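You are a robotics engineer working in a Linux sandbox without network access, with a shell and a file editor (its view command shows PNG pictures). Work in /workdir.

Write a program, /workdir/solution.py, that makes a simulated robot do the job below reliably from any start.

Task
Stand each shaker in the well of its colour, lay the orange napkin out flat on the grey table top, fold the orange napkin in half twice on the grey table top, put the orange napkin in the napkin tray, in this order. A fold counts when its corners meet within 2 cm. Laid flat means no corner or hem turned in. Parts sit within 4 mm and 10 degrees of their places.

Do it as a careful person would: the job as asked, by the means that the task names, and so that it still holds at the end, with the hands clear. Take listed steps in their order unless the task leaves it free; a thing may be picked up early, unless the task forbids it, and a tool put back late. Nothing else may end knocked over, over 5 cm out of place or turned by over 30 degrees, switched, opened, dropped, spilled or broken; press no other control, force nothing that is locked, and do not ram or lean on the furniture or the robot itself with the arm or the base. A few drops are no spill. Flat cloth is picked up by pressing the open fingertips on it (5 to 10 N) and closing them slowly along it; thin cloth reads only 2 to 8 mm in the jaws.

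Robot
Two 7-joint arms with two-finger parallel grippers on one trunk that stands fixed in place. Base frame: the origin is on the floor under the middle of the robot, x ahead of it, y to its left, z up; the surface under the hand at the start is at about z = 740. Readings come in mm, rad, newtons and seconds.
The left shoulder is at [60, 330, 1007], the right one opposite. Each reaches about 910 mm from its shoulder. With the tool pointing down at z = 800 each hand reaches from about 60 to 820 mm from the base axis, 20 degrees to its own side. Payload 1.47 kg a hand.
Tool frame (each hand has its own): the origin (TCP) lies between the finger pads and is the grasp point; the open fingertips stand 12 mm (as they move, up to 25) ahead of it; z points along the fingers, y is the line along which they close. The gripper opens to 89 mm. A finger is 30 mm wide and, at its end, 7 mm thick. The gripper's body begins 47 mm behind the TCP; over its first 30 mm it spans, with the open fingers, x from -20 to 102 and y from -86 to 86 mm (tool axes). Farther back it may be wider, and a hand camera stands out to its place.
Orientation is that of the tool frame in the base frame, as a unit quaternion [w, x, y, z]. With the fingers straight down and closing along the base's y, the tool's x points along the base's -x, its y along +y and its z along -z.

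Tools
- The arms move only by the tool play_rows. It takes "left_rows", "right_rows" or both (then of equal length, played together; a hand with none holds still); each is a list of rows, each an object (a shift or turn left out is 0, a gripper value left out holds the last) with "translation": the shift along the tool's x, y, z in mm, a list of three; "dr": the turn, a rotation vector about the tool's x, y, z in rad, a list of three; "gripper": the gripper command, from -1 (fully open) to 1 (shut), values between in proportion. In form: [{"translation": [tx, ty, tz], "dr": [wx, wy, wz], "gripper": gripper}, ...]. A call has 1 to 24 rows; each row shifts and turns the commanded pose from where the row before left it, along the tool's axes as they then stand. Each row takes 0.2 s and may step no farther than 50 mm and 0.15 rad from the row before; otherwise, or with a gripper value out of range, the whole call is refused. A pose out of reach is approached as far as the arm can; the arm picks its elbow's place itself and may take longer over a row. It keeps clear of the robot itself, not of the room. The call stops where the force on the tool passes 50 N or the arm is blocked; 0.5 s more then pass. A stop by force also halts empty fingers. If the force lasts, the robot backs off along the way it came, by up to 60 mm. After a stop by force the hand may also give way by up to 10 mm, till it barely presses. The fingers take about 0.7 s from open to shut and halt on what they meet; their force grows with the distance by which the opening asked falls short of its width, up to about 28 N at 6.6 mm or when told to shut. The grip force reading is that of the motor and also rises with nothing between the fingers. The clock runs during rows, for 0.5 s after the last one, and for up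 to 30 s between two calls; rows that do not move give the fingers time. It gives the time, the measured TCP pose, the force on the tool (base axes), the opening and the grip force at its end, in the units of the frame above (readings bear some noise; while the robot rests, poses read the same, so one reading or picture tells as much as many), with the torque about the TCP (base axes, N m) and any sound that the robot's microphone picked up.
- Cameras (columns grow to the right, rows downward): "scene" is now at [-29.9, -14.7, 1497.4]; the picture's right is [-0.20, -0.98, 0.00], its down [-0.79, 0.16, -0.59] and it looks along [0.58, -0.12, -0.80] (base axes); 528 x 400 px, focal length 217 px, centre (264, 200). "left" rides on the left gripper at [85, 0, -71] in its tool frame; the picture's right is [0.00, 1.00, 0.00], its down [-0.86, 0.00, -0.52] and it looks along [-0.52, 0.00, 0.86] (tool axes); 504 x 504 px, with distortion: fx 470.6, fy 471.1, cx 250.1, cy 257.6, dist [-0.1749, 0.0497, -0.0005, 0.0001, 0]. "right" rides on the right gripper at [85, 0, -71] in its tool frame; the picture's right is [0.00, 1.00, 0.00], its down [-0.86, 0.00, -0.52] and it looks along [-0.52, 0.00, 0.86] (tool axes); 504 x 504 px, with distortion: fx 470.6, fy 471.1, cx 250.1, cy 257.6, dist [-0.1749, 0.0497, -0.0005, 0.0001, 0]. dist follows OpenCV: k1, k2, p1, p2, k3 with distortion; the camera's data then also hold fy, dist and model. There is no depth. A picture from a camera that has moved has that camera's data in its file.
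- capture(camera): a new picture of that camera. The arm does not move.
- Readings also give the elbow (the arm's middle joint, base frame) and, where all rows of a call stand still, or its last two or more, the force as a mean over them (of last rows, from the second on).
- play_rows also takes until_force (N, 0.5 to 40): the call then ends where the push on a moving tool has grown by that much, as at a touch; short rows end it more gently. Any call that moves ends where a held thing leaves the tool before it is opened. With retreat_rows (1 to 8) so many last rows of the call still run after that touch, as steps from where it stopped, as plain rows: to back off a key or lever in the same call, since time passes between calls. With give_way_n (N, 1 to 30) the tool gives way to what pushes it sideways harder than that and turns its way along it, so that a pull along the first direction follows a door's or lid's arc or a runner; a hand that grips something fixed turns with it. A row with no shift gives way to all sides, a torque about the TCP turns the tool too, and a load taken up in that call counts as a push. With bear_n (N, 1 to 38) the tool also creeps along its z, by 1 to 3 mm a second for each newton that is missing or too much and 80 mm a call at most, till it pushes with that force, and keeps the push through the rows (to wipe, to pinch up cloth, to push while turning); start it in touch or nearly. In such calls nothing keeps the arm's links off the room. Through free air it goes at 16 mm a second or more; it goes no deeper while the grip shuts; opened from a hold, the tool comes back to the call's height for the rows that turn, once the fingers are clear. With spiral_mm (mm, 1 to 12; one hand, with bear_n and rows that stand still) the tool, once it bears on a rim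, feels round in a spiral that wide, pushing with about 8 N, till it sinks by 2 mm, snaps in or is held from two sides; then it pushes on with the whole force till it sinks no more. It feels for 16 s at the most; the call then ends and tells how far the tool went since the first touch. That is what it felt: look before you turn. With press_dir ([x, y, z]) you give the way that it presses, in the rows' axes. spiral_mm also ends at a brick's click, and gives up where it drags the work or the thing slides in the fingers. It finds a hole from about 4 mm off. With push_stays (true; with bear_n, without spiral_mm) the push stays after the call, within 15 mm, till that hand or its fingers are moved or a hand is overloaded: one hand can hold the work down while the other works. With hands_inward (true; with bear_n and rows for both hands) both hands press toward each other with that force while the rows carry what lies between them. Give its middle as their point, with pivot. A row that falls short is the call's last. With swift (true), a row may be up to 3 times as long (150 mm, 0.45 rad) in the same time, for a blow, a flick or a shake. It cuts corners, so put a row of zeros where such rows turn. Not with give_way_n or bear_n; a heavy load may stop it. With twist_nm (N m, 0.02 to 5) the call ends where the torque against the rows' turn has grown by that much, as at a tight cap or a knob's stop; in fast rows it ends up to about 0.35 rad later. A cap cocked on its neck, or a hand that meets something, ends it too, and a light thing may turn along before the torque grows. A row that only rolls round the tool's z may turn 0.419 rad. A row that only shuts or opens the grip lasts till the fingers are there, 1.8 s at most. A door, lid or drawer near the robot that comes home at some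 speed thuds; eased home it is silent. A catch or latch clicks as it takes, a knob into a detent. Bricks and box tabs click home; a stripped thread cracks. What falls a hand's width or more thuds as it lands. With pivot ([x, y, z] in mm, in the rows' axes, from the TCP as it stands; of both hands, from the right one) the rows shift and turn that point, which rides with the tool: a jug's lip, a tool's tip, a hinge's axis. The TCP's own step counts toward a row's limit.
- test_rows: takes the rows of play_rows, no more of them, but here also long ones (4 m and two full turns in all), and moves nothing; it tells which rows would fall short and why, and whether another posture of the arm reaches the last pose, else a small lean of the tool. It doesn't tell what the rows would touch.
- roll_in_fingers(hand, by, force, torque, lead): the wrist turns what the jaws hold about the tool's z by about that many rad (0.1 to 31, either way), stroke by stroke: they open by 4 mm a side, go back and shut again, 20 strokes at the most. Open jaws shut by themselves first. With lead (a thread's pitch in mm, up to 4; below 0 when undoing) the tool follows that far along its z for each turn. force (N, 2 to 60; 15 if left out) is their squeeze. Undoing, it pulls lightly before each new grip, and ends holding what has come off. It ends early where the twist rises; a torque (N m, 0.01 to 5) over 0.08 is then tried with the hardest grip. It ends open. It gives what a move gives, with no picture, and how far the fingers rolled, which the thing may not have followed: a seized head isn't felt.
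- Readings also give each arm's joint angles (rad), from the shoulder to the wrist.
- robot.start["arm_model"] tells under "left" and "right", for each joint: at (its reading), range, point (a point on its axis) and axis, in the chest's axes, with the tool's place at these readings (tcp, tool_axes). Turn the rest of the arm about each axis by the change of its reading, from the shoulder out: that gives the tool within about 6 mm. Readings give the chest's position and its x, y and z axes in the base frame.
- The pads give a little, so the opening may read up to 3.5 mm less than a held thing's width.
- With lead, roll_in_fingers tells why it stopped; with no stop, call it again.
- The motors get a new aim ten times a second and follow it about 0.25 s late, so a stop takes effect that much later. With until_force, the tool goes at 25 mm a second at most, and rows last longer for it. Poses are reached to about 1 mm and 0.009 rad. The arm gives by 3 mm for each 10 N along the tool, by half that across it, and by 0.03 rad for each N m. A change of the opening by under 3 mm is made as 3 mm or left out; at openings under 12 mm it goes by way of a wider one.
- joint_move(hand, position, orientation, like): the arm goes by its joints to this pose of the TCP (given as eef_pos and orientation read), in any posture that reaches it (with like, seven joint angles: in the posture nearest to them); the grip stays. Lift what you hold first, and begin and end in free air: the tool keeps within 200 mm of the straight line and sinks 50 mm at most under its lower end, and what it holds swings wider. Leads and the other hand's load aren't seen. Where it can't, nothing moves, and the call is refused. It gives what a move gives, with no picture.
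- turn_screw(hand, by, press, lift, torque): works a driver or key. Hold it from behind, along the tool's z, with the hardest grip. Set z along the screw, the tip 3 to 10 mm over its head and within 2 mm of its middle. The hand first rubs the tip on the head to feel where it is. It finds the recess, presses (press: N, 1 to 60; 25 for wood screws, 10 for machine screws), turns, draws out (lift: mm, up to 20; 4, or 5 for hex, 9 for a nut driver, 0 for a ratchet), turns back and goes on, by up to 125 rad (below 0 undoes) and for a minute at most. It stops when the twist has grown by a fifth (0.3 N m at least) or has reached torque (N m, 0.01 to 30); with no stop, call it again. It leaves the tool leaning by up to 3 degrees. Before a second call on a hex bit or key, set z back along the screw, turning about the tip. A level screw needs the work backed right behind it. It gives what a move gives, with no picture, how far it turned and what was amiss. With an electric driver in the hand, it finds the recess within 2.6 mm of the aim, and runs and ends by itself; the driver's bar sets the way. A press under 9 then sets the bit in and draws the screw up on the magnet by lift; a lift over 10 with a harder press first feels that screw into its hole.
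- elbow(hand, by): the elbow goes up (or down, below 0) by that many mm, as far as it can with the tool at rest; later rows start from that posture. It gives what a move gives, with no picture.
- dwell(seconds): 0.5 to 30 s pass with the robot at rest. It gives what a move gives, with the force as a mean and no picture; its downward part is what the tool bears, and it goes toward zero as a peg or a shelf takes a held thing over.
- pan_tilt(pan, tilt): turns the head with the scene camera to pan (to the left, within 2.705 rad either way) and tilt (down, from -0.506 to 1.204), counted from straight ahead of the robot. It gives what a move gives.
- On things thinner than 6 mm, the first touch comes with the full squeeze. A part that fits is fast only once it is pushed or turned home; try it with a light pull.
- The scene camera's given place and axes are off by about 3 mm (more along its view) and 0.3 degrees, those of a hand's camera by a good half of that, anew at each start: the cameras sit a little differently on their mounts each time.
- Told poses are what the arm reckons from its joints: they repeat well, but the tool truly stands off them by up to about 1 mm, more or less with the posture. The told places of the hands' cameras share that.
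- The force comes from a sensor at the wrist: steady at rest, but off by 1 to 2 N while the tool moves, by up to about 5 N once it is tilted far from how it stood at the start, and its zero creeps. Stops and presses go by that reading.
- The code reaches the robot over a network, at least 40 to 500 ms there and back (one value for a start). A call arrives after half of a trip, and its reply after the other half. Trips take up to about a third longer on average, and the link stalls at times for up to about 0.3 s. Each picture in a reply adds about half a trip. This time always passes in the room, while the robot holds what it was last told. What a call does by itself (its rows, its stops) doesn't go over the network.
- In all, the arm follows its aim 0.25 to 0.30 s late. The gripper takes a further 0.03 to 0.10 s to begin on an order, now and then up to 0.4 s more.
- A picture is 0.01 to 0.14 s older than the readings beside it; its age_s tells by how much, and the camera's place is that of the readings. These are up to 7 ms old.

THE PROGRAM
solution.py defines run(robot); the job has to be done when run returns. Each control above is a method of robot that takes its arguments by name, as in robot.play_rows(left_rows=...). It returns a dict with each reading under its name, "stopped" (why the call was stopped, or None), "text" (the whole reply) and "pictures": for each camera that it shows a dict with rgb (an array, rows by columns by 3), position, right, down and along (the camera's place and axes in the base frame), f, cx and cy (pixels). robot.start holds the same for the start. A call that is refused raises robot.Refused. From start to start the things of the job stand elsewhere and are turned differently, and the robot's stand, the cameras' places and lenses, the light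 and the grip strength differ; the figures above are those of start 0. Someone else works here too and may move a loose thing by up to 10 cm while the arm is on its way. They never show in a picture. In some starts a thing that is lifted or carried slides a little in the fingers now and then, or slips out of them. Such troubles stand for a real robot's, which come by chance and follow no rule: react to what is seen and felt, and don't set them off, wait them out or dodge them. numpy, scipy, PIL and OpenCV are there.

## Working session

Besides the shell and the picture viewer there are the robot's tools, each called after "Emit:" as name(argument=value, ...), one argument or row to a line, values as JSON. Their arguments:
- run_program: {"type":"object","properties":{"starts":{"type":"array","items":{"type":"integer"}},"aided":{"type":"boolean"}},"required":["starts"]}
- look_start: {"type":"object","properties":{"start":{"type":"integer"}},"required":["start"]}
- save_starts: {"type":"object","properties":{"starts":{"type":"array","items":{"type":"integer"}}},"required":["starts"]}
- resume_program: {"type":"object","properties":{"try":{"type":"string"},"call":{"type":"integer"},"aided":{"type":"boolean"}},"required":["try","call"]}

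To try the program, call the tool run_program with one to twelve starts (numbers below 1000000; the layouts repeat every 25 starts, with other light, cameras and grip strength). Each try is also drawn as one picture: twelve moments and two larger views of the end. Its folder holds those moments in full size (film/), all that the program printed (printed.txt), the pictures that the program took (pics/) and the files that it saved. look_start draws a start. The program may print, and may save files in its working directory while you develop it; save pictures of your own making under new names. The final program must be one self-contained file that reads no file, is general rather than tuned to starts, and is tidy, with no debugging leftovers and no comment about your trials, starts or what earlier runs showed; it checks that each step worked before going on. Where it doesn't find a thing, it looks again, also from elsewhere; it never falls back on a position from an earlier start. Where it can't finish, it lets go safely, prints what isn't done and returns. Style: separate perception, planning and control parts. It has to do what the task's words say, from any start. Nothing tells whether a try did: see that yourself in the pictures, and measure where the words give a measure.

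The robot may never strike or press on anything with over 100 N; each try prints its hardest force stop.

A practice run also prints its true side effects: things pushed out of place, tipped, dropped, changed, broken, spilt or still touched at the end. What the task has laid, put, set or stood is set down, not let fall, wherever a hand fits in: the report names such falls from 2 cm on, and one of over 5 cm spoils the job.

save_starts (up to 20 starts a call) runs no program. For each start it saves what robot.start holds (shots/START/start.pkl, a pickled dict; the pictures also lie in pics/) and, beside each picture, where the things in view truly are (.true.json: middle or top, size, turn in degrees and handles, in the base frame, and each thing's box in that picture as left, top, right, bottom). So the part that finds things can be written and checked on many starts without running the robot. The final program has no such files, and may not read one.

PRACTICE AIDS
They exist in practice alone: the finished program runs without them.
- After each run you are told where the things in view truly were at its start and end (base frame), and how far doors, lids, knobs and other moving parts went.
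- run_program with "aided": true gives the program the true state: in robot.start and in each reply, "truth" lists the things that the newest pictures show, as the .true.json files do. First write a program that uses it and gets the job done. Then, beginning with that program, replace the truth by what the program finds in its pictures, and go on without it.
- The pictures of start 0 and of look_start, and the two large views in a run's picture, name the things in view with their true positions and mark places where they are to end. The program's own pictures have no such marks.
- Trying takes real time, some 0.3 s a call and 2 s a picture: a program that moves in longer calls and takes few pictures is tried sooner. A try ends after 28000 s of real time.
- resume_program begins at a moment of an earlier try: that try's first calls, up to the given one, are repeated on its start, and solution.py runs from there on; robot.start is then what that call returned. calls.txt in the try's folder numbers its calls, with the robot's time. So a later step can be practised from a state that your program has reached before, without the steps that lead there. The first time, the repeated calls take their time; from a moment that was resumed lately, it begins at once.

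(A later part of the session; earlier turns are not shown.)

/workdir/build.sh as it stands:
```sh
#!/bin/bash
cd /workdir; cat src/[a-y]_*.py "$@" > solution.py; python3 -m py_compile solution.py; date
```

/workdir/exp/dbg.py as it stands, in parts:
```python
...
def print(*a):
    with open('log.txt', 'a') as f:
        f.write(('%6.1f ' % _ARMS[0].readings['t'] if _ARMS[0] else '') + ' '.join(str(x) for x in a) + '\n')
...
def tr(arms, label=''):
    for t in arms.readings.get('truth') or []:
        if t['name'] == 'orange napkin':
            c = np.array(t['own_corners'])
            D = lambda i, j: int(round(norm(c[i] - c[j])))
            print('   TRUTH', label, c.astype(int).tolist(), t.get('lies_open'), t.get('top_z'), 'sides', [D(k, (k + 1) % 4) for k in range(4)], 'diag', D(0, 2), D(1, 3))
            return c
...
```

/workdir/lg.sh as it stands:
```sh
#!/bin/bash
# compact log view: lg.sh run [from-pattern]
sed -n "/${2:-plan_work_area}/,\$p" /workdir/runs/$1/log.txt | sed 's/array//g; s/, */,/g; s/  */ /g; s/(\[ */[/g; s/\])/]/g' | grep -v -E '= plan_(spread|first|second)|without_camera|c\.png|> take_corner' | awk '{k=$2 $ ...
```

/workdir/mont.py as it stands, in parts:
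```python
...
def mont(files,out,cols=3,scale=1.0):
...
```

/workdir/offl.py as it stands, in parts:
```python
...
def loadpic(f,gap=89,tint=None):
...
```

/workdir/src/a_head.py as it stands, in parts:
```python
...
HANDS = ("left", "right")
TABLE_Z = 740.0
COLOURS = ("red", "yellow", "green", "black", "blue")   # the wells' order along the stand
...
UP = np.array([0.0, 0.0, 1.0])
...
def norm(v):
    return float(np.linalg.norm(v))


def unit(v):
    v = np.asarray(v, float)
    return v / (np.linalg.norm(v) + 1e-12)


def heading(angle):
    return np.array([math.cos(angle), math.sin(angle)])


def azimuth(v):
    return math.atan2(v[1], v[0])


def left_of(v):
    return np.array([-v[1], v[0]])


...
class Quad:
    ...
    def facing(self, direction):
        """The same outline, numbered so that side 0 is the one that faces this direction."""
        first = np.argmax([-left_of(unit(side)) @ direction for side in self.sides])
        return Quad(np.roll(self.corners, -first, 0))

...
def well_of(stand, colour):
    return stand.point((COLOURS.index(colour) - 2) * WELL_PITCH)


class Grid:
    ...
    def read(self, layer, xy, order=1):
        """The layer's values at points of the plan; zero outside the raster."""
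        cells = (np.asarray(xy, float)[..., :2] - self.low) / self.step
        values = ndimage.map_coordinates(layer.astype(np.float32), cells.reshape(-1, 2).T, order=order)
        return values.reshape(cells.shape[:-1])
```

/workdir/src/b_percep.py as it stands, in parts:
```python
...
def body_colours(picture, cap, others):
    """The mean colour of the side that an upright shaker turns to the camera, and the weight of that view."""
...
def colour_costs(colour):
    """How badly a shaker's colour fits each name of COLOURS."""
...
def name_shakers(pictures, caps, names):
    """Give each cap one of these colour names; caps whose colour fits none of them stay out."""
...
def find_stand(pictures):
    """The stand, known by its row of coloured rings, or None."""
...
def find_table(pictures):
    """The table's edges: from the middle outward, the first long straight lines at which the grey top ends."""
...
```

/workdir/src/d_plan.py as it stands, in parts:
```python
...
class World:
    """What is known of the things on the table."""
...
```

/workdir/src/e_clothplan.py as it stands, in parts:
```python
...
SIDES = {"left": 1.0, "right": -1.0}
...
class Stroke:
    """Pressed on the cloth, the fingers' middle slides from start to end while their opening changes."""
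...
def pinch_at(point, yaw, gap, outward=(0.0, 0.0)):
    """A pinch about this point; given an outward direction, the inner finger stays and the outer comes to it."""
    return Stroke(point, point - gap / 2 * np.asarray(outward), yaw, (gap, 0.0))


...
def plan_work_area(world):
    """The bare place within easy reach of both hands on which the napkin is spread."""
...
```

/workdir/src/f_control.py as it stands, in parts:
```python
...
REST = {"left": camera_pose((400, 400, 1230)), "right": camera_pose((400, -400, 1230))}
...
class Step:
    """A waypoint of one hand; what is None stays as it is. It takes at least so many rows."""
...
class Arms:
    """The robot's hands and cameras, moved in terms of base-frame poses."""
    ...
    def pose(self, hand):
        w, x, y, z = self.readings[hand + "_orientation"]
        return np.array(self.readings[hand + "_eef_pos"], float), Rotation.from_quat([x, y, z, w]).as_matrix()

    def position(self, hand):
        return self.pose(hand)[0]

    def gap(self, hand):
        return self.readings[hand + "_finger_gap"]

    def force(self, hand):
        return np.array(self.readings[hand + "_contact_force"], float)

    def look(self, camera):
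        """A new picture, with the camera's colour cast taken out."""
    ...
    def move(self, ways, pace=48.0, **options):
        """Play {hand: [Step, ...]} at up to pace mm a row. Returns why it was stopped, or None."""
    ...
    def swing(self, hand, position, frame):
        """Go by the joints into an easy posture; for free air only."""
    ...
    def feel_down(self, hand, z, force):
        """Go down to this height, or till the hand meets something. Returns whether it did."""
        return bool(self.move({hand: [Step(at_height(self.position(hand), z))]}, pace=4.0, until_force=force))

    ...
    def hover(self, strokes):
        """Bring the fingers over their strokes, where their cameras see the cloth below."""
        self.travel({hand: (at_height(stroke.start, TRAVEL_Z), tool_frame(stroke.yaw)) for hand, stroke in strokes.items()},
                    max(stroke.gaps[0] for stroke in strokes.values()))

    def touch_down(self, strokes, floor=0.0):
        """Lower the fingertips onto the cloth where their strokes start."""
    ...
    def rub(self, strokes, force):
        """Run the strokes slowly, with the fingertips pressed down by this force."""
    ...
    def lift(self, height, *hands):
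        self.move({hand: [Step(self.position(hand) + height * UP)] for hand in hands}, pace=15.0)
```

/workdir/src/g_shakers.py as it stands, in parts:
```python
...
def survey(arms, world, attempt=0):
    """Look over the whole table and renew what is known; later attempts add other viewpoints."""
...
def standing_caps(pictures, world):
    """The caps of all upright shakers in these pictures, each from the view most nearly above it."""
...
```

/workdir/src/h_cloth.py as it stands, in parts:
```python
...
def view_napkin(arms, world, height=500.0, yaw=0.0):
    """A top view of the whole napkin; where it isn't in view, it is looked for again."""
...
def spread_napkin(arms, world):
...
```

```bash
cd /workdir; ls runs | tail -30; ls runs/025_start5 runs/025_start5/pics; ./lg.sh 025_start5 make_fold | cut -c1-260
```

```text
008_start2
008_start4
008_start9
009_start0
009_start4
009_start9
010_start0
010_start2
010_start4
011_start2
012_start2
013_start2
014_start2
015_start2
016_start2
017_start2
018_start2
019_start2
020_start2
021_start2
022_start2
023_start2
024_start1
024_start3
024_start5
024_start6
025_start1
025_start3
025_start5
025_start6
runs/025_start5:
calls.txt
film
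film.png
log.txt
n0153.png
n0160c.png
n0174c.png
n0186c.png
n0224.png
n0230c.png
n0241c.png
n0276.png
n0316.png
n0328.png
n0331.png
n0335.png
n0370.png
n0374.png
n0407.png
pics
printed.txt
solution.py

runs/025_start5/pics:
000_left.json
000_left.png
000_right.json
000_right.png
000_scene.json
000_scene.png
004_scene.json
004_scene.png
006_left.json
006_left.png
007_right.json
007_right.png
010_left.json
010_left.png
011_right.json
011_right.png
015_right.json
015_right.png
020_right.json
020_right.png
022_right.json
022_right.png
035_left.json
035_left.png
040_left.json
040_left.png
042_left.json
042_left.png
053_left.json
053_left.png
058_left.json
058_left.png
061_left.json
061_left.png
071_right.json
071_right.png
076_right.json
076_right.png
079_right.json
079_right.png
092_left.json
092_left.png
097_left.json
097_left.png
099_left.json
099_left.png
110_scene.json
110_scene.png
112_left.json
112_left.png
113_right.json
113_right.png
115_left.json
115_left.png
116_right.json
116_right.png
119_right.json
119_right.png
122_left.json
122_left.png
130_left.json
130_left.png
137_right.json
137_right.png
158_right.json
158_right.png
162_left.json
162_left.png
168_right.json
168_right.png
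187_right.json
187_right.png
208_right.json
208_right.png
216_right.json
216_right.png
218_right.json
218_right.png
220_right.json
220_right.png
223_left.json
223_left.png
228_left.json
228_left.png
234_right.json
234_right.png
236_right.json
236_right.png
238_right.json
238_right.png
243_right.json
243_right.png
245_right.json
245_right.png
248_right.json
248_right.png
251_right.json
251_right.png
253_right.json
253_right.png
254_scene.json
254_scene.png
 335.2 > make_fold call 185 []
 354.6 rub ('l',(44.0,0.0),[410.3,6.1,766.3],6.4,[0.6,-1.3,7.4]) ('r',(44.0,0.0),[431.1,-227.3,766.3],5.6,[-1.4,0.6,8.8])
 354.6 TRUTH rubbed [[294,15,741],[326,-256,741],[553,-247,741],[531,28,741]] 0.85 756.0 sides [273,227,276,237] diag 368 350
 358.5 carry ('l',[-0.4,0.7,-3.5],2.0) ('r',[-2.4,-0.2,-4.2],2.0)
 363.3 carry ('l',[0.7,-0.6,0.5],2.0) ('r',[1.1,0.4,1.4],2.0)
 370.6 n0370.png area 0.475 len [111.9 273.6 143.8 279.8] gaps [9.9 0.7 3.8 4.7] rag 9.7
 370.6 TRUTH [[351,24,741],[378,-248,742],[378,-260,741],[362,14,741]] 0.47 763.0 sides [273,12,274,15] diag 285 262
 374.5 n0374.png area 0.475 len [111.8 273.3 144. 280.4] gaps [9.6 1.8 2.9 5.5] rag 9.6
 374.5 > make_fold call 199 []
 390.2 rub ('r',(46.0,0.0),[423.5,-122. ,766.3],5.2,[0.4,-1.1,7.9])
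 390.2 TRUTH rubbed [[348,5,741],[378,-236,742],[383,-252,741],[363,9,741]] 0.43 774.0 sides [243,17,262,16] diag 259 245
 395.5 carry ('r',[-1. ,-0.2,-2.1],2.0)
 395.5 TRUTH carried [[242,-306,741],[220,-315,767],[285,-460,741],[306,-329,751]] 0.19 890.0 sides [35,161,133,69] diag 160 89
 400.3 carry ('r',[0.6,-1.7,-0.3],2.0)
 400.3 TRUTH carried [[302,-312,746],[341,-297,741],[292,-467,741],[347,-339,741]] 0.31 773.0 sides [42,177,139,53] diag 155 42
 407.1 n0407.png area 0.299 len [151.9 129. 175.7 180.9] gaps [14.2 6.1 20.7 11.5] rag 12.1
 407.1 TRUTH [[302,-312,746],[340,-294,741],[291,-467,741],[346,-338,741]] 0.31 774.0 sides [42,180,140,51] diag 155 44
 407.1 > put_in_tray call 212 []
 410.3 TROUBLE Traceback (most recent call last):
 File "solution.py",line 1730,in run
 do_napkin(arms,world)
 ~~~~~~~~~^^^^^^^^^^^^^
 File "solution.py",line 1622,in do_napkin
 put_in_tray(arms,world,view_napkin(arms,world,380.0))
 ~~~~~~~~~~~^^^^^^^^^^^^^^^^^^^^^^^^^^^^^^^^^^^^^^^^^^^^^^
 File "solution.py",line 1690,in g
 r = f(*a,**k)
 File "solution.py",line 1602,in put_in_tray
 raise Trouble("the napkin has been moved")
<run_path>.Trouble: the napkin has been moved
```

```bash
cd /workdir; ./lg.sh 025_start6 . | cut -c1-200 | head -32; ls runs/025_start6/pics | grep png | tail -14; ls runs/025_start1/pics | grep png | tail -14;  ls runs/025_start3/pics | grep png | tail -14; cat mont.py
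```

```text
 0.0 /workdir/runs/025_start6 ['.link','solution.py','printed.txt','pics']
 7.8 > stand_shakers call 2 []
 7.8 > survey call 2 [0]
 13.5 > bring_home call 9 ['green']
 41.9 > bring_home call 25 ['black']
 64.1 > bring_home call 40 ['blue']
 101.9 > bring_home call 55 ['yellow']
 127.0 Trying again: the yellow well is not where it was
 129.5 > survey call 71 [0]
 139.4 > bring_home call 79 ['yellow']
 184.1 > bring_home call 96 ['red']
 204.7 STOPPED stopped in row 4 (left hand): it sank and bears again,or is held from two sides; the commanded pose is now the measured one
 207.0 > survey call 112 [1]
 223.8 > survey call 126 [1]
 241.8 not all shakers are home
 241.8 = plan_work_area Slab(centre=[386.,-100.],yaw=0.0,size=(273.0,273.0),top=740.0)
 241.8 > spread_napkin call 140 []
 248.6 n0248.png area 0.414 len [248.5 165.5 170.7 144.9] gaps [21.3 28.2 20.3 8.1] rag 41.6
 248.6 TRUTH [[322,-294,741],[294,-443,743],[432,-479,741],[455,-282,741]] 0.43 792.0 sides [152,143,198,134] diag 215 228
 248.6 > hang_and_lay call 142 []
 262.5 rub ('l',(40.0,0.0),[320.1,-321.8,766.8],1.5,[-0.1,0.8,7.5])
 264.1 carry ('l',[-0.6,1.1,-5.6],1.5)
 273.8 rub ('r',(40.0,0.0),[295.2,-411.3,766.7],1.9,[0.4,0.1,5.4])
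 278.0 carry ('l',[0.5,1. ,-0. ],1.5) ('r',[0.4,-1.1,-1.7],1.9)
 282.3 = pull_taut 217.01381681795692
 284.7 carry ('l',[-0.3,0.3,0.4],1.5) ('r',[0.4,-2.1,0.7],1.9)
 290.9 carry ('l',[0.5,1.6,0.1],1.5) ('r',[-0.2,1.5,-0.2],1.9)
 297.1 rub ('l',(0.0,48.0),[268.3,28.4,764.5],48.5,[1.1,0.3,6.1]) ('r',(0.0,48.0),[272.3,-222.9,764.1],49.2,[0.6,1. ,9.5])
 302.9 n0302.png area 0.983 len [269.9 270.1 268. 275.9] gaps [24.1 2.9 1.1 10.8] rag 16.9
 302.9 TRUTH [[256,29,755],[278,-204,741],[518,-243,741],[525,28,745]] 0.98 755.0 sides [234,243,271,269] diag 378 339
 302.9 > hang_and_lay call 167 []
 316.7 rub ('l',(48.0,0.0),[481.8,-12.3,765.6],1.9,[1.9,1. ,7.4])
246_right.png
248_left.png
254_left.png
259_right.png
261_right.png
264_right.png
268_right.png
270_right.png
273_right.png
276_right.png
278_right.png
282_right.png
284_right.png
289_right.png
256_right.png
259_left.png
264_left.png
270_right.png
272_right.png
274_right.png
279_right.png
281_right.png
283_right.png
286_right.png
288_right.png
293_right.png
295_right.png
299_right.png
181_right.png
197_right.png
199_right.png
202_right.png
204_left.png
209_left.png
215_right.png
218_right.png
220_right.png
224_right.png
226_right.png
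229_right.png
232_right.png
237_scene.png
import sys, cv2, numpy as np
def mont(files,out,cols=3,scale=1.0):
    ims=[cv2.imread(f) if isinstance(f,str) else f for f in files]
    if scale!=1: ims=[cv2.resize(i,None,fx=scale,fy=scale,interpolation=cv2.INTER_AREA if scale<1 else cv2.INTER_CUBIC) for i in ims]
    h=max(i.shape[0] for i in ims); w=max(i.shape[1] for i in ims)
    rows=(len(ims)+cols-1)//cols
    M=np.zeros((rows*h,cols*w,3),np.uint8)
    for k,i in enumerate(ims):
        M[k//cols*h:k//cols*h+i.shape[0],k%cols*w:k%cols*w+i.shape[1]]=i
    cv2.imwrite(out,M)
if __name__=='__main__':
    mont(sys.argv[4:],sys.argv[1],int(sys.argv[2]),float(sys.argv[3]))
```

```bash
cd /workdir; python3 mont.py m0.png 4 0.8 runs/025_start5/pics/223_left.png runs/025_start5/pics/228_left.png runs/025_start5/n0335.png runs/025_start5/n0370.png runs/025_start6/n0394.png runs/025_start6/n0430.png runs/025_start6/n0468.png runs/025_start6/n0490.png
```

```text
(no output)
```

View /workdir/m0.png

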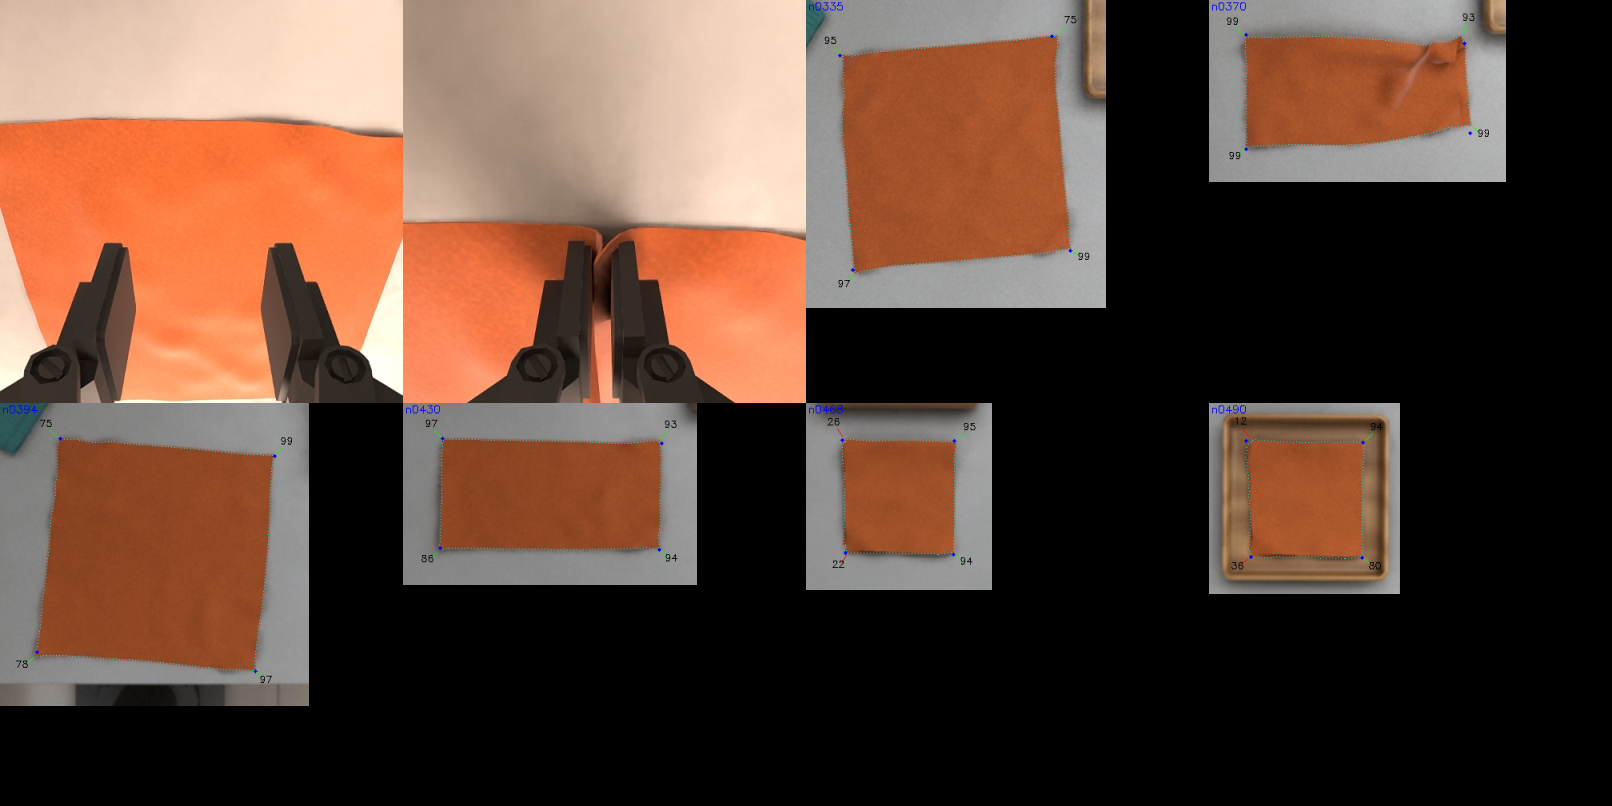

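```bash
cd /workdir; for r in 025_start1 025_start3 025_start5 025_start6 024_start1 024_start3 024_start5 024_start6; do echo == $r; grep -B3 -A9 -m1 '> make_fold' runs/$r/log.txt | grep -E 'TRUTH|rub|carry|plan_first|without' | sed 's/array//g; s/, */,/g; s/  */ /g; s/(\[ */[/g; s/\])/]/g' | cut -c1-330; done
```

```text
== 025_start1
 379.1 TRUTH [[517,39,741],[244,57,745],[232,-216,741],[491,-229,741]] 0.97 751.0 sides [274,273,259,269] diag 382 378
 379.1 = without_camera_error Quad(corners=[[ 229.2,-211.4],[ 493.1,-225.6],[ 510. ,43.9],[ 243. ,61.5]])
 379.1 = plan_first_fold Fold(pinches={'left': Stroke(start=[370.6,36. ],end=[370.6,36. ],yaw=1.514108627295063,gaps=(44.0,0.0)),'right': Stroke(start=[357.1,-201.2],end=[357.1,-201.2],yaw=-1.6274840262947303,gaps=(44.0,0.0))},lead=[1. ,-0.1],end=[433.,-84.],turn=0.056687699499833766,lean=0.6)
 398.1 rub ('l',(44.0,0.0),[372.4,34.2,766.5],6.4,[0.7,-0.4,7.7]) ('r',(44.0,0.0),[358.9,-201.2,765.8],2.0,[-2. ,-0.2,9.9])
 398.1 TRUTH rubbed [[498,43,741],[265,57,745],[247,-214,741],[473,-228,741]] 0.85 756.0 sides [233,272,226,272] diag 359 353
 401.9 carry ('l',[-0.6,2. ,-3.2],2.0) ('r',[-1.9,-0.7,-2. ],2.0)
 406.6 carry ('l',[0.4,-0.9,-0.7],2.0) ('r',[0.6,0.7,0.3],2.0)
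 413.9 TRUTH [[319,55,742],[351,54,746],[318,-215,743],[318,-217,741]] 0.49 768.0 sides [32,271,3,272] diag 270 273
 417.8 TRUTH [[319,55,742],[351,54,746],[318,-215,743],[318,-217,741]] 0.49 768.0 sides [32,271,3,272] diag 270 273
 417.8 = without_camera_error Quad(corners=[[ 313.9,-214.6],[ 451.6,-214.9],[ 446.6,57. ],[ 322.2,54.2]])
== 025_start3
 311.8 TRUTH [[260,42,741],[266,-231,741],[539,-233,741],[531,35,759]] 0.98 759.0 sides [273,273,269,272] diag 392 376
 311.8 = without_camera_error Quad(corners=[[ 266.1,-230.3],[ 539.4,-231.2],[ 534.9,40.1],[ 268.8,42.3]])
 311.8 = plan_first_fold Fold(pinches={'left': Stroke(start=[396.9,24.2],end=[396.9,24.2],yaw=1.5741526678741484,gaps=(44.0,0.0)),'right': Stroke(start=[397.7,-213.8],end=[397.7,-213.8],yaw=-1.5674399857156447,gaps=(44.0,0.0))},lead=[1.,0.],end=[457.,-100.],turn=-0.00335634107925209,lean=0.6)
 326.3 rub ('l',(44.0,0.0),[397.9,23.3,766. ],2.0,[-1.2,0.6,8.3]) ('r',(44.0,0.0),[397.8,-212.7,766. ],2.0,[-0.3,0.1,7.9])
 326.3 TRUTH rubbed [[279,42,741],[285,-233,741],[502,-242,741],[511,29,759]] 0.84 759.0 sides [275,217,272,233] diag 361 346
 330.2 carry ('l',[-0.7,0.4,-2.8],2.0) ('r',[-0.6,-1.2,-2.6],2.0)
 335.0 carry ('l',[0.5,0.9,-1.2],2.0) ('r',[-0.3,0.4,-0.6],2.0)
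 343.0 TRUTH [[338,30,742],[341,-222,742],[345,-246,741],[337,30,741]] 0.51 758.0 sides [252,24,276,1] diag 276 252
 347.8 TRUTH [[338,30,742],[341,-222,742],[345,-246,741],[337,30,741]] 0.51 758.0 sides [252,24,276,1] diag 276 252
 347.8 = without_camera_error Quad(corners=[[ 342.5,-244.5],[ 475.8,-238.1],[ 472.4,34.1],[ 338. ,30.1]])
== 025_start5
 335.2 TRUTH [[273,15,741],[303,-258,741],[572,-240,741],[548,31,741]] 0.99 747.0 sides [275,270,272,275] diag 393 379
 335.2 = without_camera_error Quad(corners=[[ 302.1,-256.3],[ 569.3,-232.9],[ 545.6,31.9],[ 278.1,16.1]])
 335.2 = plan_first_fold Fold(pinches={'left': Stroke(start=[408.4,6.8],end=[408.4,6.8],yaw=1.659325908654566,gaps=(44.0,0.0)),'right': Stroke(start=[429.2,-228.1],end=[429.2,-228.1],yaw=-1.4822667449352274,gaps=(44.0,0.0))},lead=[1. ,0.1],end=[473.,-108.],turn=-0.08852958185966919,lean=0.6)
 354.6 rub ('l',(44.0,0.0),[410.3,6.1,766.3],6.4,[0.6,-1.3,7.4]) ('r',(44.0,0.0),[431.1,-227.3,766.3],5.6,[-1.4,0.6,8.8])
 354.6 TRUTH rubbed [[294,15,741],[326,-256,741],[553,-247,741],[531,28,741]] 0.85 756.0 sides [273,227,276,237] diag 368 350
 358.5 carry ('l',[-0.4,0.7,-3.5],2.0) ('r',[-2.4,-0.2,-4.2],2.0)
 363.3 carry ('l',[0.7,-0.6,0.5],2.0) ('r',[1.1,0.4,1.4],2.0)
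 370.6 TRUTH [[351,24,741],[378,-248,742],[378,-260,741],[362,14,741]] 0.47 763.0 sides [273,12,274,15] diag 285 262
 374.5 TRUTH [[351,24,741],[378,-248,742],[378,-260,741],[362,14,741]] 0.47 763.0 sides [273,12,274,15] diag 285 262
 374.5 = without_camera_error Quad(corners=[[ 368.2,-257.3],[ 479.9,-250.2],[ 491.3,23. ],[ 347.4,22. ]])
== 025_start6
 394.7 TRUTH [[256,79,746],[237,-195,741],[509,-217,741],[525,53,743]] 0.98 746.0 sides [275,273,270,270] diag 389 380
 394.7 = without_camera_error Quad(corners=[[ 234.7,-194.2],[ 504. ,-217.6],[ 526.4,50.2],[ 258.6,79.1]])
 394.7 = plan_first_fold Fold(pinches={'left': Stroke(start=[386.1,48.2],end=[386.1,48.2],yaw=1.4855255138352637,gaps=(44.0,0.0)),'right': Stroke(start=[365.8,-188.5],end=[365.8,-188.5],yaw=-1.6560671397545295,gaps=(44.0,0.0))},lead=[1. ,-0.1],end=[441.,-100.],turn=0.0852708129596329,lean=0.6)
 414.6 rub ('l',(44.0,0.0),[388.8,48. ,766.7],1.9,[0.8,-0.8,8.5]) ('r',(44.0,0.0),[367. ,-186.7,766.2],4.4,[0.9,-0.2,6.9])
 414.6 TRUTH rubbed [[274,78,747],[252,-196,741],[488,-220,741],[507,53,743]] 0.86 757.0 sides [275,237,274,234] diag 367 356
 418.4 carry ('l',[-1.2,-0.4,-3.9],1.9) ('r',[-0.6,-1.3,-2.8],1.9)
 423.1 carry ('l',[-0. ,0.6,-0.3],1.9) ('r',[0.4,0.7,0.6],1.9)
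 430.3 TRUTH [[320,37,749],[322,-237,742],[321,-237,741],[326,35,741]] 0.51 749.0 sides [274,1,272,10] diag 274 272
 434.2 TRUTH [[320,37,749],[322,-237,742],[321,-237,741],[326,35,741]] 0.51 749.0 sides [274,1,272,10] diag 274 272
 434.2 = without_camera_error Quad(corners=[[ 317.5,-236.1],[ 449.6,-239.1],[ 455.3,34.6],[ 318.5,37.6]])
== 024_start1
== 024_start3
 240.1 TRUTH [[288,49,741],[295,-225,741],[569,-225,741],[558,44,759]] 0.99 759.0 sides [274,274,270,271] diag 392 377
 240.1 = without_camera_error Quad(corners=[[ 296.7,-224.9],[ 569.2,-223.3],[ 563. ,48.1],[ 294.1,48. ]])
 240.1 = plan_first_fold Fold(pinches={'left': Stroke(start=[423.8,31.1],end=[423.8,31.1],yaw=1.5868951698008087,gaps=(42.0,0.0)),'right': Stroke(start=[427.7,-207.1],end=[427.7,-207.1],yaw=-1.5546974837889846,gaps=(42.0,0.0))},lead=[1.,0.],end=[463.,-100.],turn=-0.016098843005912133,way=((155,135,0.0),(135,112,0.0),(105,98,0.0)
 255.0 rub ('l',(42.0,0.0),[425.1,30.8,766.3],2.0,[0.6,1.4,7.9]) ('r',(42.0,0.0),[429.3,-207.4,765.9],2.0,[0. ,-1.1,7.4])
 258.5 carry ('l',[-0.7,-0.2,-3.8],2.0) ('r',[-0.9,0. ,-3. ],2.0)
 262.2 carry ('l',[-0. ,-0.9,0.6],2.0) ('r',[-0.1,0.9,0.2],2.0)
 269.3 TRUTH [[341,39,741],[343,-235,741],[344,-241,741],[342,36,741]] 0.5 747.0 sides [274,6,277,3] diag 280 271
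 273.7 TRUTH [[341,39,741],[343,-235,741],[344,-241,741],[342,36,741]] 0.5 747.0 sides [274,6,277,3] diag 280 271
 273.7 = without_camera_error Quad(corners=[[ 342.6,-238.4],[ 478.4,-235.7],[ 476.8,38.1],[ 342.4,38.2]])
== 024_start5
== 024_start6
```

```bash
cd /workdir; ls runs/025_start6/pics | grep png | sed -n 25,60p | tr '\n' ' '; sed -n 100,150p runs/025_start6/calls.txt | cut -c1-100; ls runs/025_start6/film
```

```text
097_right.png 101_left.png 106_left.png 108_left.png 120_left.png 125_left.png 127_left.png 138_scene.png 140_left.png 141_right.png 143_left.png 144_right.png 146_left.png 147_right.png 150_left.png 151_right.png 153_scene.png 155_left.png 156_right.png 158_left.png 159_right.png 161_left.png 162_right.png 164_left.png 165_right.png 168_right.png 171_left.png 178_right.png 196_right.png 200_left.png 206_right.png 223_right.png 242_right.png 244_right.png 246_right.png 248_left.png 100 190.3 s play_rows
101 192.0 s play_rows
102 192.1 s capture
103 195.1 s play_rows
104 195.2 s capture
105 196.5 s play_rows
106 197.8 s play_rows
107 199.0 s play_rows
108 200.2 s play_rows
109 201.7 s play_rows
110 204.7 s play_rows
111 205.7 s play_rows
112 207.0 s play_rows
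113 210.7 s play_rows
114 210.8 s capture
115 213.7 s play_rows
116 213.8 s capture
117 213.9 s capture
118 217.2 s play_rows
119 217.2 s capture
120 217.4 s capture
121 220.7 s play_rows
122 220.8 s capture
123 220.9 s capture
124 223.8 s play_rows
125 223.8 s capture
126 224.0 s capture
127 230.3 s play_rows
128 230.4 s capture
129 232.9 s play_rows
130 233.0 s capture
131 233.2 s capture
132 235.8 s play_rows
133 235.9 s capture
134 236.1 s capture
135 238.7 s play_rows
136 238.8 s capture
137 238.9 s capture
138 241.8 s play_rows
139 241.9 s capture
140 242.1 s capture
141 248.6 s play_rows
142 248.7 s capture
143 250.9 s play_rows
144 255.1 s play_rows
145 255.2 s capture
146 256.7 s play_rows
147 258.3 s play_rows
148 262.5 s play_rows
149 264.1 s play_rows
150 266.6 s play_rows
00_0s.png
01_20s.png
02_44s.png
03_68s.png
04_106s.png
05_133s.png
06_162s.png
07_211s.png
08_262s.png
09_328s.png
10_415s.png
11_493s.png
```

```bash
cd /workdir; P=runs/025_start6/pics; python3 mont.py m0.png 3 1.0 $P/127_left.png $P/143_left.png $P/144_right.png $P/158_left.png $P/161_left.png $P/164_left.png; cat runs/025_start6/printed.txt | tail -30 | cut -c1-400
```

```text
(no output)
```

View /workdir/m0.png

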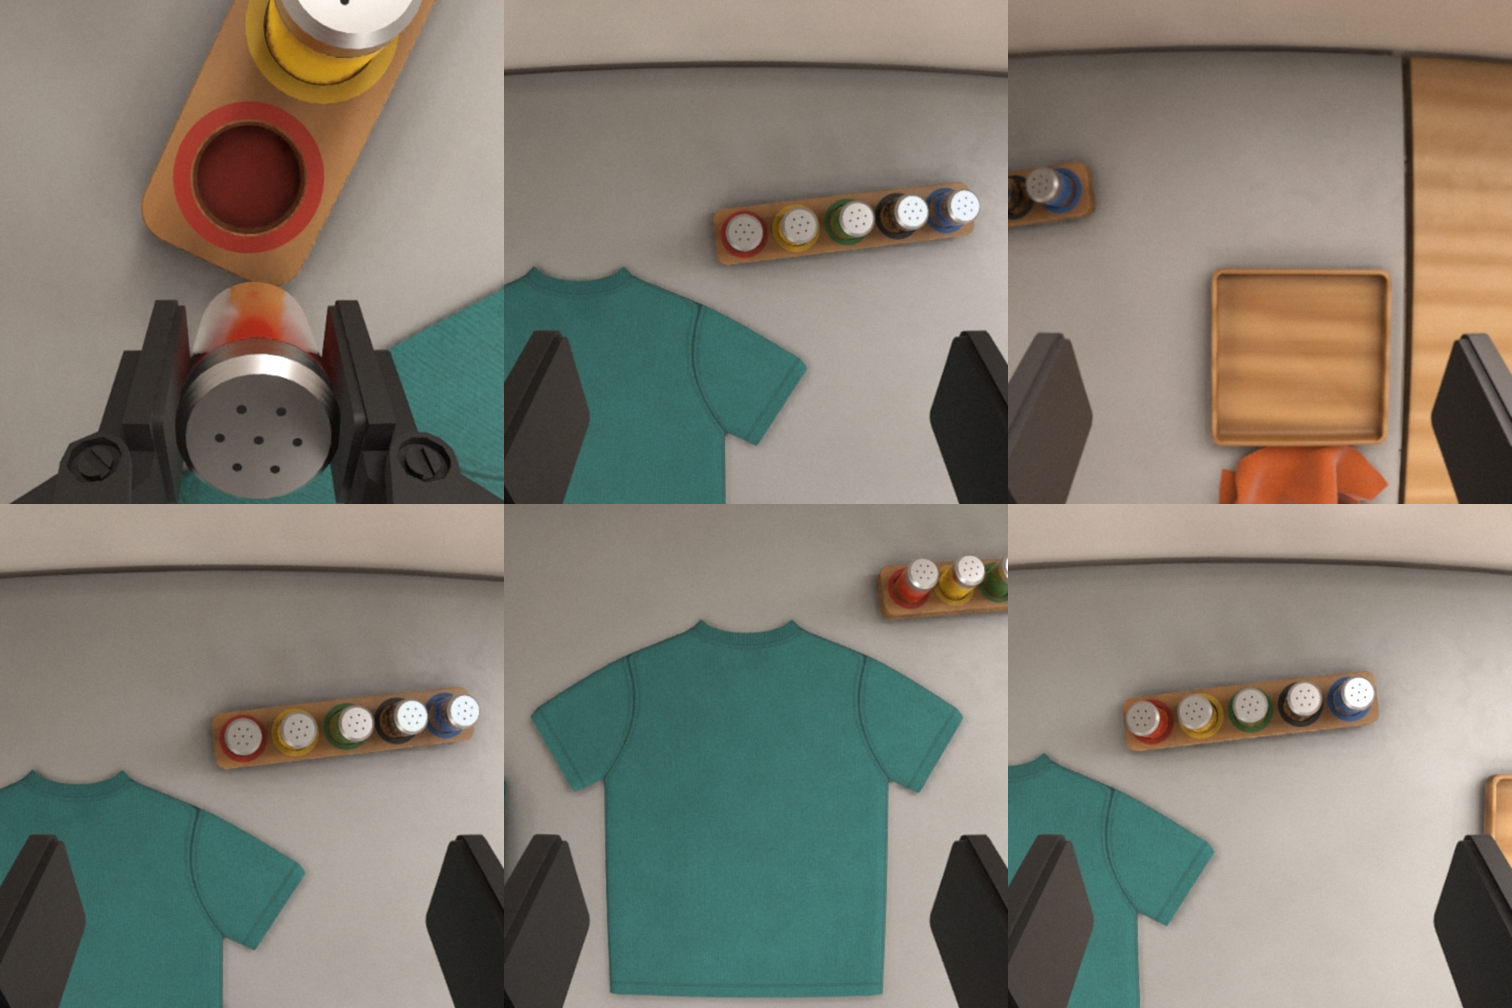

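```bash
cd /workdir; cat offl.py; cat > t6.py <<'EOF'
exec(open('offl.py').read())
P='runs/025_start6/pics/'
for names in (['138_scene','140_left','141_right','143_left','144_right'],):
    pics=[loadpic(P+n+'.png') for n in names]
    above=pics[1:]
    w=World(); w.table=find_table(above); w.stand=find_stand(above)
    caps=standing_caps(above,w)
    print(w.stand)
    for i,c in enumerate(caps):
        print(c.round(1), [round(norm(c[:2]-well_of(w.stand,k)),1) for k in COLOURS])
        for p in pics:
            col,wt=body_colours(p,c,caps[:i]+caps[i+1:])
            print('    ',col.round(2),round(wt,2),colour_costs(col).round(2))
    print(name_shakers(pics,caps,COLOURS))
EOF
python3 t6.py
```

```text
import json, glob, cv2, numpy as np, os, time
for _f in sorted(glob.glob('/workdir/src/[a-y]_*.py')): exec(compile(open(_f).read(), _f, 'exec'))
np.set_printoptions(suppress=True, precision=1, linewidth=250, legacy='1.25')
def loadpic(f,gap=89,tint=None):
    f=f[:-4] if f.endswith('.png') else f
    d=json.load(open(f+'.json')); d['rgb']=cv2.imread(f+'.png')[...,::-1]
    tool=None
    if 'scene' not in f:
        C=np.array([[0,1,0],[-0.856,0,-0.517],[-0.517,0,0.856]]); A=np.array([d['right'],d['down'],d['along']])
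        R=A.T@C; tool=(np.array(d['position'])-R@CAMERA_IN_TOOL,R)
    p=Picture(d,tool,gap)
    p.rgb/= (p.table_tint() if tint is None else tint).astype(np.float32)
    return p
def truth(s):
    T={}
    for c in ('scene','left','right'):
        for th in json.load(open(f'/workdir/shots/{s%25}/pics/000_{c}.true.json'))['things']:
            T[th['name']+('_top' if 'top' in th else '')]=th
    return T
NAMES=dict(zip(COLOURS,['paprika shaker','garlic shaker','parsley shaker','pepper shaker','sea salt shaker']))
def save(f,im):
    im=np.asarray(im)
    if im.dtype!=np.uint8: im=(np.clip(im,0,1)*255).astype(np.uint8)
    if im.ndim==3: im=im[...,::-1]
    cv2.imwrite(f,im[::-1,::-1])
def draw_napkin(n, label=''):
    im=(np.clip(n.colours,0,1)*255).astype(np.uint8)[::-1,::-1,::-1].copy()
    def px(p):
        c=(np.array(p[:2])-n.grid.low)/n.grid.step
        return int(round((n.grid.shape[1]-1-c[1]))),int(round((n.grid.shape[0]-1-c[0])))
    for p in n.outline[::4]: cv2.circle(im,px(p),0,(255,255,0),-1)
    for c in n.corners:
        cv2.line(im,px(c.tip+4*c.outward),px(c.tip+15*c.outward),(0,255,0) if c.quality>.4 else (0,0,255),1)
        cv2.putText(im,'%d'%(c.quality*100),px(c.tip+22*c.outward+[0,8]),0,0.4,(0,0,0),1)
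    r0, c0 = np.array(px(n.outline.max(0) + 45))[::-1].clip(0); r1, c1 = np.array(px(n.outline.min(0) - 45))[::-1]
    im = im[r0:r1, c0:c1].copy()
    cv2.putText(im, label, (2, 12), 0, 0.45, (255, 0, 0), 1)
    return im
def survey_pics(run):
    fs=sorted(glob.glob(f'/workdir/runs/{run}/pics/*_left.png')+glob.glob(f'/workdir/runs/{run}/pics/*_right.png'))
    fs=[f for f in fs if not os.path.basename(f).startswith('000')]
    return [loadpic(f) for f in fs[:4]]
Slab(centre=array([759.9,   6.3]), yaw=4.817108735504349, size=(288.0, 60.0), top=762.0)
[746.7 118.  812. ] [1.5, 56.5, 112.4, 168.4, 224.4]
     [0.3 0.1 0.1] 0.57 [-0.5  0.5  0.9  0.6  0.9]
     [1. 1. 1.] 0.0 [ 0.2  0.2  0.2 -0.2  0.2]
     [1. 1. 1.] 0.0 [ 0.2  0.2  0.2 -0.2  0.2]
     [1. 1. 1.] 0.0 [ 0.2  0.2  0.2 -0.2  0.2]
     [1. 1. 1.] 0.0 [ 0.2  0.2  0.2 -0.2  0.2]
[753.4  63.6 812. ] [54.3, 1.7, 57.7, 113.7, 169.7]
     [0.4 0.3 0.1] 0.57 [ 0.6 -0.6  0.9  0.6  1. ]
     [1. 1. 1.] 0.0 [ 0.2  0.2  0.2 -0.2  0.2]
     [1. 1. 1.] 0.0 [ 0.2  0.2  0.2 -0.2  0.2]
     [1. 1. 1.] 0.0 [ 0.2  0.2  0.2 -0.2  0.2]
     [1. 1. 1.] 0.0 [ 0.2  0.2  0.2 -0.2  0.2]
[760.1   6.5 812. ] [111.9, 55.9, 0.3, 56.1, 112.1]
     [0.2 0.2 0.1] 0.57 [ 0.6  0.6 -0.2  0.2  0.6]
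     [1. 1. 1.] 0.0 [ 0.2  0.2  0.2 -0.2  0.2]
     [1. 1. 1.] 0.0 [ 0.2  0.2  0.2 -0.2  0.2]
     [1. 1. 1.] 0.0 [ 0.2  0.2  0.2 -0.2  0.2]
     [1. 1. 1.] 0.0 [ 0.2  0.2  0.2 -0.2  0.2]
[767.5 -49.5 812. ] [168.3, 112.4, 56.4, 1.8, 55.7]
     [0.1 0.1 0.1] 0.57 [ 0.1  0.2  0.4 -0.   0.4]
     [1. 1. 1.] 0.0 [ 0.2  0.2  0.2 -0.2  0.2]
     [1. 1. 1.] 0.0 [ 0.2  0.2  0.2 -0.2  0.2]
     [0.2 0.1 0.1] 0.12 [ 0.1 -0.1  0.8  0.3  0.8]
     [0.2 0.1 0.1] 0.24 [ 0.1 -0.2  0.8  0.4  0.8]
[ 773.6 -105.3  812. ] [224.4, 168.4, 112.5, 56.5, 2.0]
     [0.1 0.2 0.3] 0.58 [ 0.7  0.7  0.7  0.3 -0.3]
     [1. 1. 1.] 0.0 [ 0.2  0.2  0.2 -0.2  0.2]
     [1. 1. 1.] 0.0 [ 0.2  0.2  0.2 -0.2  0.2]
     [0.2 0.2 0.3] 0.19 [ 0.5  0.5  0.5  0.1 -0. ]
     [0.2 0.2 0.2] 0.2 [ 0.4  0.4  0.4 -0.   0.1]
{'red': array([746.7, 118. , 812. ]), 'yellow': array([753.4,  63.6, 812. ]), 'green': array([760.1,   6.5, 812. ]), 'black': array([767.5, -49.5, 812. ]), 'blue': array([ 773.6, -105.3,  812. ])}
```

```bash
cd /workdir; cat > exp/e12.py <<'EOF'
SPY = False
def tq(arms, h):
    return float(np.array(arms.readings[h + '_wrist_torque']) @ arms.pose(h)[1][:, 0])
def pinch_trial(arms, world, f, gap, step, force):
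    nap = view_napkin(arms, world)
    c0 = tr(arms, 'pre')
    quad = nap.quad.facing(-heading(0.0))
    a, b, c, d = quad.corners
    ends = {"left": a + f * (d - a), "right": b + f * (c - b)}
    across = unit(ends["left"] - ends["right"])
    P = {h: pinch_at(e - SIDES[h] * 17 * across, azimuth(SIDES[h] * across), gap) for h, e in ends.items()}
    arms.hover(P)
    t0 = {h: tq(arms, h) for h in HANDS}
    arms.touch_down(P)
    arms.move({h: [Step(rows=6)] for h in HANDS}, bear_n=force)
    t1 = {h: tq(arms, h) - t0[h] for h in HANDS}
    f1 = {h: arms.force(h)[2] for h in HANDS}
    count = math.ceil(gap / step)
    arms.move({h: [*(Step(arms.position(h) + 0.02 * k * UP, gap=gap * (1 - k / count)) for k in range(1, count + 1)), Step(rows=4)] for h in HANDS}, bear_n=force)
    g1 = {h: arms.gap(h) for h in HANDS}
    pics = []
    for h in HANDS:
        p = arms.look(h); pics.append(p.rgb[230:400, 170:330])
    c1 = tr(arms, 'post')
    cv2.imwrite('p%04d.png' % arms.readings['t'], (np.clip(np.hstack(pics), 0, 1) * 255).astype(np.uint8)[..., ::-1])
    arms.lift(30.0, *HANDS)
    g2 = {h: arms.gap(h) for h in HANDS}
    ahead = -left_of(across)
    moved = None if c0 is None or c1 is None else [(int((p[:2] - quad.centre) @ across > 0), int((q - p)[:2] @ ahead)) for p, q in zip(c0, c1)]
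    print('RESULT', 'f', f, 'gap', gap, 'step', step, 'F', force, *[(h[0], round(t1[h], 3), f1[h], g1[h], g2[h]) for h in HANDS], moved)
    arms.move({h: [Step(arms.position(h) - 24 * UP)] for h in HANDS}, pace=15.0)
    for h in HANDS: arms.feel_down(h, TABLE_Z + 10.0, 3.0)
    arms.rub({h: Stroke(p.start, p.start, p.yaw, (0.0, gap + 6)) for h, p in P.items()}, 6.0)
    arms.lift(30.0, *HANDS)
def run(robot):
    import os
    arms, world = Arms(robot), World()
    try:
        fresh = arms.readings['t'] < 1
        if fresh:
            for hand in HANDS: arms.swing(hand, *REST[hand])
            survey(arms, world)
            world.work_area = plan_work_area(world)
            spread_napkin(arms, world)
        else:
            world.napkin = np.array([400.0, -100.0])
        conds = [(44, 6.3, 8), (32, 6.4, 8), (44, 3.2, 8), (32, 3.2, 5.5)]
        k0 = int(os.path.basename(os.getcwd()).split('start')[1]) + int(os.path.basename(os.getcwd())[:3])
        for k, f in enumerate((0.5, 0.2, 0.8, 0.35, 0.65)):
            pinch_trial(arms, world, f, *conds[(k + k0) % 4])
    except Exception as t:
        print('TROUBLE', traceback.format_exc()[-500:])
    print('done')
EOF
./build.sh exp/dbg.py exp/e12.py
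```

```text
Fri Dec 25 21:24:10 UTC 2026
```

Emit:
resume_program(
  try="014_start2",
  call=140,
  aided=true,
)

```text
start 2: the program ran to its end; ended at 449 s after 80 calls; force stops 0; side effects: none; picture: runs/026_start2/film.png
truly, at the start (base frame, mm): cruet stand middle [673.0, -102.0, 751.0], turned -91.0 degrees; paprika shaker middle [475.0, 7.0, 772.0], turned -10.0 degrees; garlic shaker middle [466.0, -67.0, 772.0], turned 72.0 degrees; parsley shaker middle [473.0, -139.0, 772.0], turned -88.0 degrees; pepper shaker middle [772.0, -175.0, 772.0], turned 21.0 degrees; sea salt shaker middle [578.0, -206.0, 772.0], turned -91.0 degrees; orange napkin middle [344.0, -351.0, 756.0], its own corners [[287.0, -282.0, 742.0], [277.0, -430.0, 743.0], [402.0, -436.0, 741.0], [391.0, -257.0, 741.0]], 36% lying open; grey table top top [580.0, 175.0, 740.0], turned 90.0 degrees; napkin tray top [590.0, -370.0, 745.0], turned -90.0 degrees; napkin tray middle [590.0, -370.0, 752.0], turned -90.0 degrees; teal t-shirt middle [491.0, 310.0, 742.0], its own corners (two of the hem, then the upper outer ends) [[259.0, 144.0, 742.0], [259.0, 477.0, 742.0], [606.0, 563.0, 743.0], [606.0, 58.0, 743.0]], the middle of its top edge [694.0, 310.0, 742.0], 100% lying open
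truly, at the end (base frame, mm): cruet stand middle [673.0, -102.0, 751.0], turned -91.0 degrees; paprika shaker middle [675.0, 10.0, 780.0], turned 11.0 degrees; garlic shaker middle [674.0, -47.0, 780.0], turned 94.0 degrees; parsley shaker middle [673.0, -103.0, 780.0], turned -43.0 degrees; pepper shaker middle [673.0, -158.0, 780.0], turned 75.0 degrees; sea salt shaker middle [671.0, -214.0, 780.0], turned -34.0 degrees; orange napkin middle [381.0, -82.0, 742.0], its own corners [[257.0, 55.0, 741.0], [259.0, -212.0, 744.0], [510.0, -219.0, 741.0], [505.0, 54.0, 742.0]], 91% lying open; napkin tray middle [590.0, -370.0, 752.0], turned -90.0 degrees; teal t-shirt middle [491.0, 310.0, 742.0], its own corners (two of the hem, then the upper outer ends) [[259.0, 144.0, 742.0], [259.0, 477.0, 742.0], [606.0, 563.0, 743.0], [606.0, 58.0, 743.0]], the middle of its top edge [694.0, 310.0, 742.0], 100% lying open
```

Emit:
resume_program(
  try="014_start2",
  call=140,
  aided=true,
)

```text
start 2: the program ran to its end; ended at 434 s after 80 calls; force stops 0; side effects: none; picture: runs/027_start2/film.png
truly, at the start (base frame, mm): cruet stand middle [673.0, -102.0, 751.0], turned -91.0 degrees; paprika shaker middle [475.0, 7.0, 772.0], turned -10.0 degrees; garlic shaker middle [466.0, -67.0, 772.0], turned 72.0 degrees; parsley shaker middle [473.0, -139.0, 772.0], turned -88.0 degrees; pepper shaker middle [772.0, -175.0, 772.0], turned 21.0 degrees; sea salt shaker middle [578.0, -206.0, 772.0], turned -91.0 degrees; orange napkin middle [344.0, -351.0, 756.0], its own corners [[287.0, -282.0, 742.0], [277.0, -430.0, 743.0], [402.0, -436.0, 741.0], [391.0, -257.0, 741.0]], 36% lying open; grey table top top [580.0, 175.0, 740.0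], turned 90.0 degrees; napkin tray top [590.0, -370.0, 745.0], turned -90.0 degrees; napkin tray middle [590.0, -370.0, 752.0], turned -90.0 degrees; teal t-shirt middle [491.0, 310.0, 742.0], its own corners (two of the hem, then the upper outer ends) [[259.0, 144.0, 742.0], [259.0, 477.0, 742.0], [606.0, 563.0, 743.0], [606.0, 58.0, 743.0]], the middle of its top edge [694.0, 310.0, 742.0], 100% lying open
truly, at the end (base frame, mm): cruet stand middle [673.0, -102.0, 751.0], turned -91.0 degrees; paprika shaker middle [675.0, 10.0, 780.0], turned 11.0 degrees; garlic shaker middle [674.0, -47.0, 780.0], turned 94.0 degrees; parsley shaker middle [673.0, -103.0, 780.0], turned -43.0 degrees; pepper shaker middle [673.0, -158.0, 780.0], turned 75.0 degrees; sea salt shaker middle [671.0, -214.0, 780.0], turned -34.0 degrees; orange napkin middle [387.0, -71.0, 742.0], its own corners [[259.0, 61.0, 741.0], [269.0, -208.0, 745.0], [515.0, -206.0, 741.0], [511.0, 65.0, 745.0]], 92% lying open; napkin tray middle [590.0, -370.0, 752.0], turned -90.0 degrees; teal t-shirt middle [491.0, 310.0, 742.0], its own corners (two of the hem, then the upper outer ends) [[259.0, 144.0, 742.0], [259.0, 477.0, 742.0], [606.0, 563.0, 743.0], [606.0, 58.0, 743.0]], the middle of its top edge [694.0, 310.0, 742.0], 100% lying open
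```

```bash
cd /workdir; for r in $(ls runs | tail -2); do echo $r; stat -c '%y %n' runs/$r/solution.py runs/$r/log.txt; grep -E 'RESULT|TROUBLE' runs/$r/log.txt; done
```

```text
026_start2
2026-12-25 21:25:37.045087114 +0000 runs/026_start2/solution.py
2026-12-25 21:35:18.762453414 +0000 runs/026_start2/log.txt
 272.4 RESULT f 0.5 gap 44 step 6.3 F 8 ('l', 0.128, 8.7, 2.0, 2.0) ('r', -0.021, 7.1, 2.0, 2.0) [(1, 17), (0, 21), (0, -18), (1, -15)]
 304.3 RESULT f 0.2 gap 32 step 6.4 F 8 ('l', 0.049, 8.9, 0.8, 0.8) ('r', -0.065, 9.2, 1.6, 1.2) [(1, 17), (0, 17), (0, -14), (1, -12)]
 343.1 RESULT f 0.8 gap 44 step 3.2 F 8 ('l', 0.106, 7.8, 2.8, 2.4) ('r', -0.001, 8.5, 2.4, 2.4) [(1, 10), (0, 9), (0, -18), (1, -19)]
 390.5 RESULT f 0.35 gap 32 step 3.2 F 5.5 ('l', 0.097, 6.2, 0.0, 0.0) ('r', -0.073, 6.6, 0.0, 0.0) [(1, 9), (0, 8), (0, -7), (1, 3)]
 433.4 RESULT f 0.65 gap 44 step 6.3 F 8 ('l', 0.058, 7.6, 2.0, 2.0) ('r', -0.05, 8.3, 2.0, 2.0) [(1, 0), (0, 0), (0, -19), (1, -17)]
027_start2
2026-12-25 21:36:09.011045179 +0000 runs/027_start2/solution.py
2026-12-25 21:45:32.974898501 +0000 runs/027_start2/log.txt
 272.2 RESULT f 0.5 gap 32 step 6.4 F 8 ('l', 0.119, 8.4, 2.0, 2.0) ('r', -0.082, 9.5, 2.0, 2.0) [(1, 16), (0, 20), (0, -15), (1, -13)]
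 310.1 RESULT f 0.2 gap 44 step 3.2 F 8 ('l', 0.1, 8.8, 2.4, 2.4) ('r', -0.111, 9.1, 2.4, 2.4) [(1, 21), (0, 20), (0, -12), (1, -9)]
 348.4 RESULT f 0.8 gap 32 step 3.2 F 5.5 ('l', 0.02, 5.5, 1.6, 1.6) ('r', -0.118, 6.5, 1.6, 1.6) [(1, 0), (0, 0), (0, -14), (1, -13)]
 384.4 RESULT f 0.35 gap 44 step 6.3 F 8 ('l', 0.01, 8.3, 2.0, 2.0) ('r', -0.091, 7.8, 2.0, 2.0) [(1, 24), (0, 21), (0, 5), (1, 2)]
 423.2 RESULT f 0.65 gap 32 step 6.4 F 8 ('l', 0.119, 5.9, 2.0, 2.0) ('r', -0.1, 7.7, 2.0, 2.0) [(1, -1), (0, 0), (0, -11), (1, -16)]
```

```bash
cd /workdir; python3 - <<'EOF'
import cv2,glob
from mont import mont
fs=sorted(glob.glob('runs/026_start2/p0*.png'))+sorted(glob.glob('runs/027_start2/p0*.png'))
ims=[cv2.imread(f) for f in fs]
for f in ('025_start5/pics/228_left','025_start6/pics/254_left','025_start1/pics/264_left','025_start3/pics/209_left'):
    ims.append(cv2.imread('runs/'+f+'.png')[230:400,170:330])
mont(ims,'m0.png',5,1.0)
EOF
```

```text
(no output)
```

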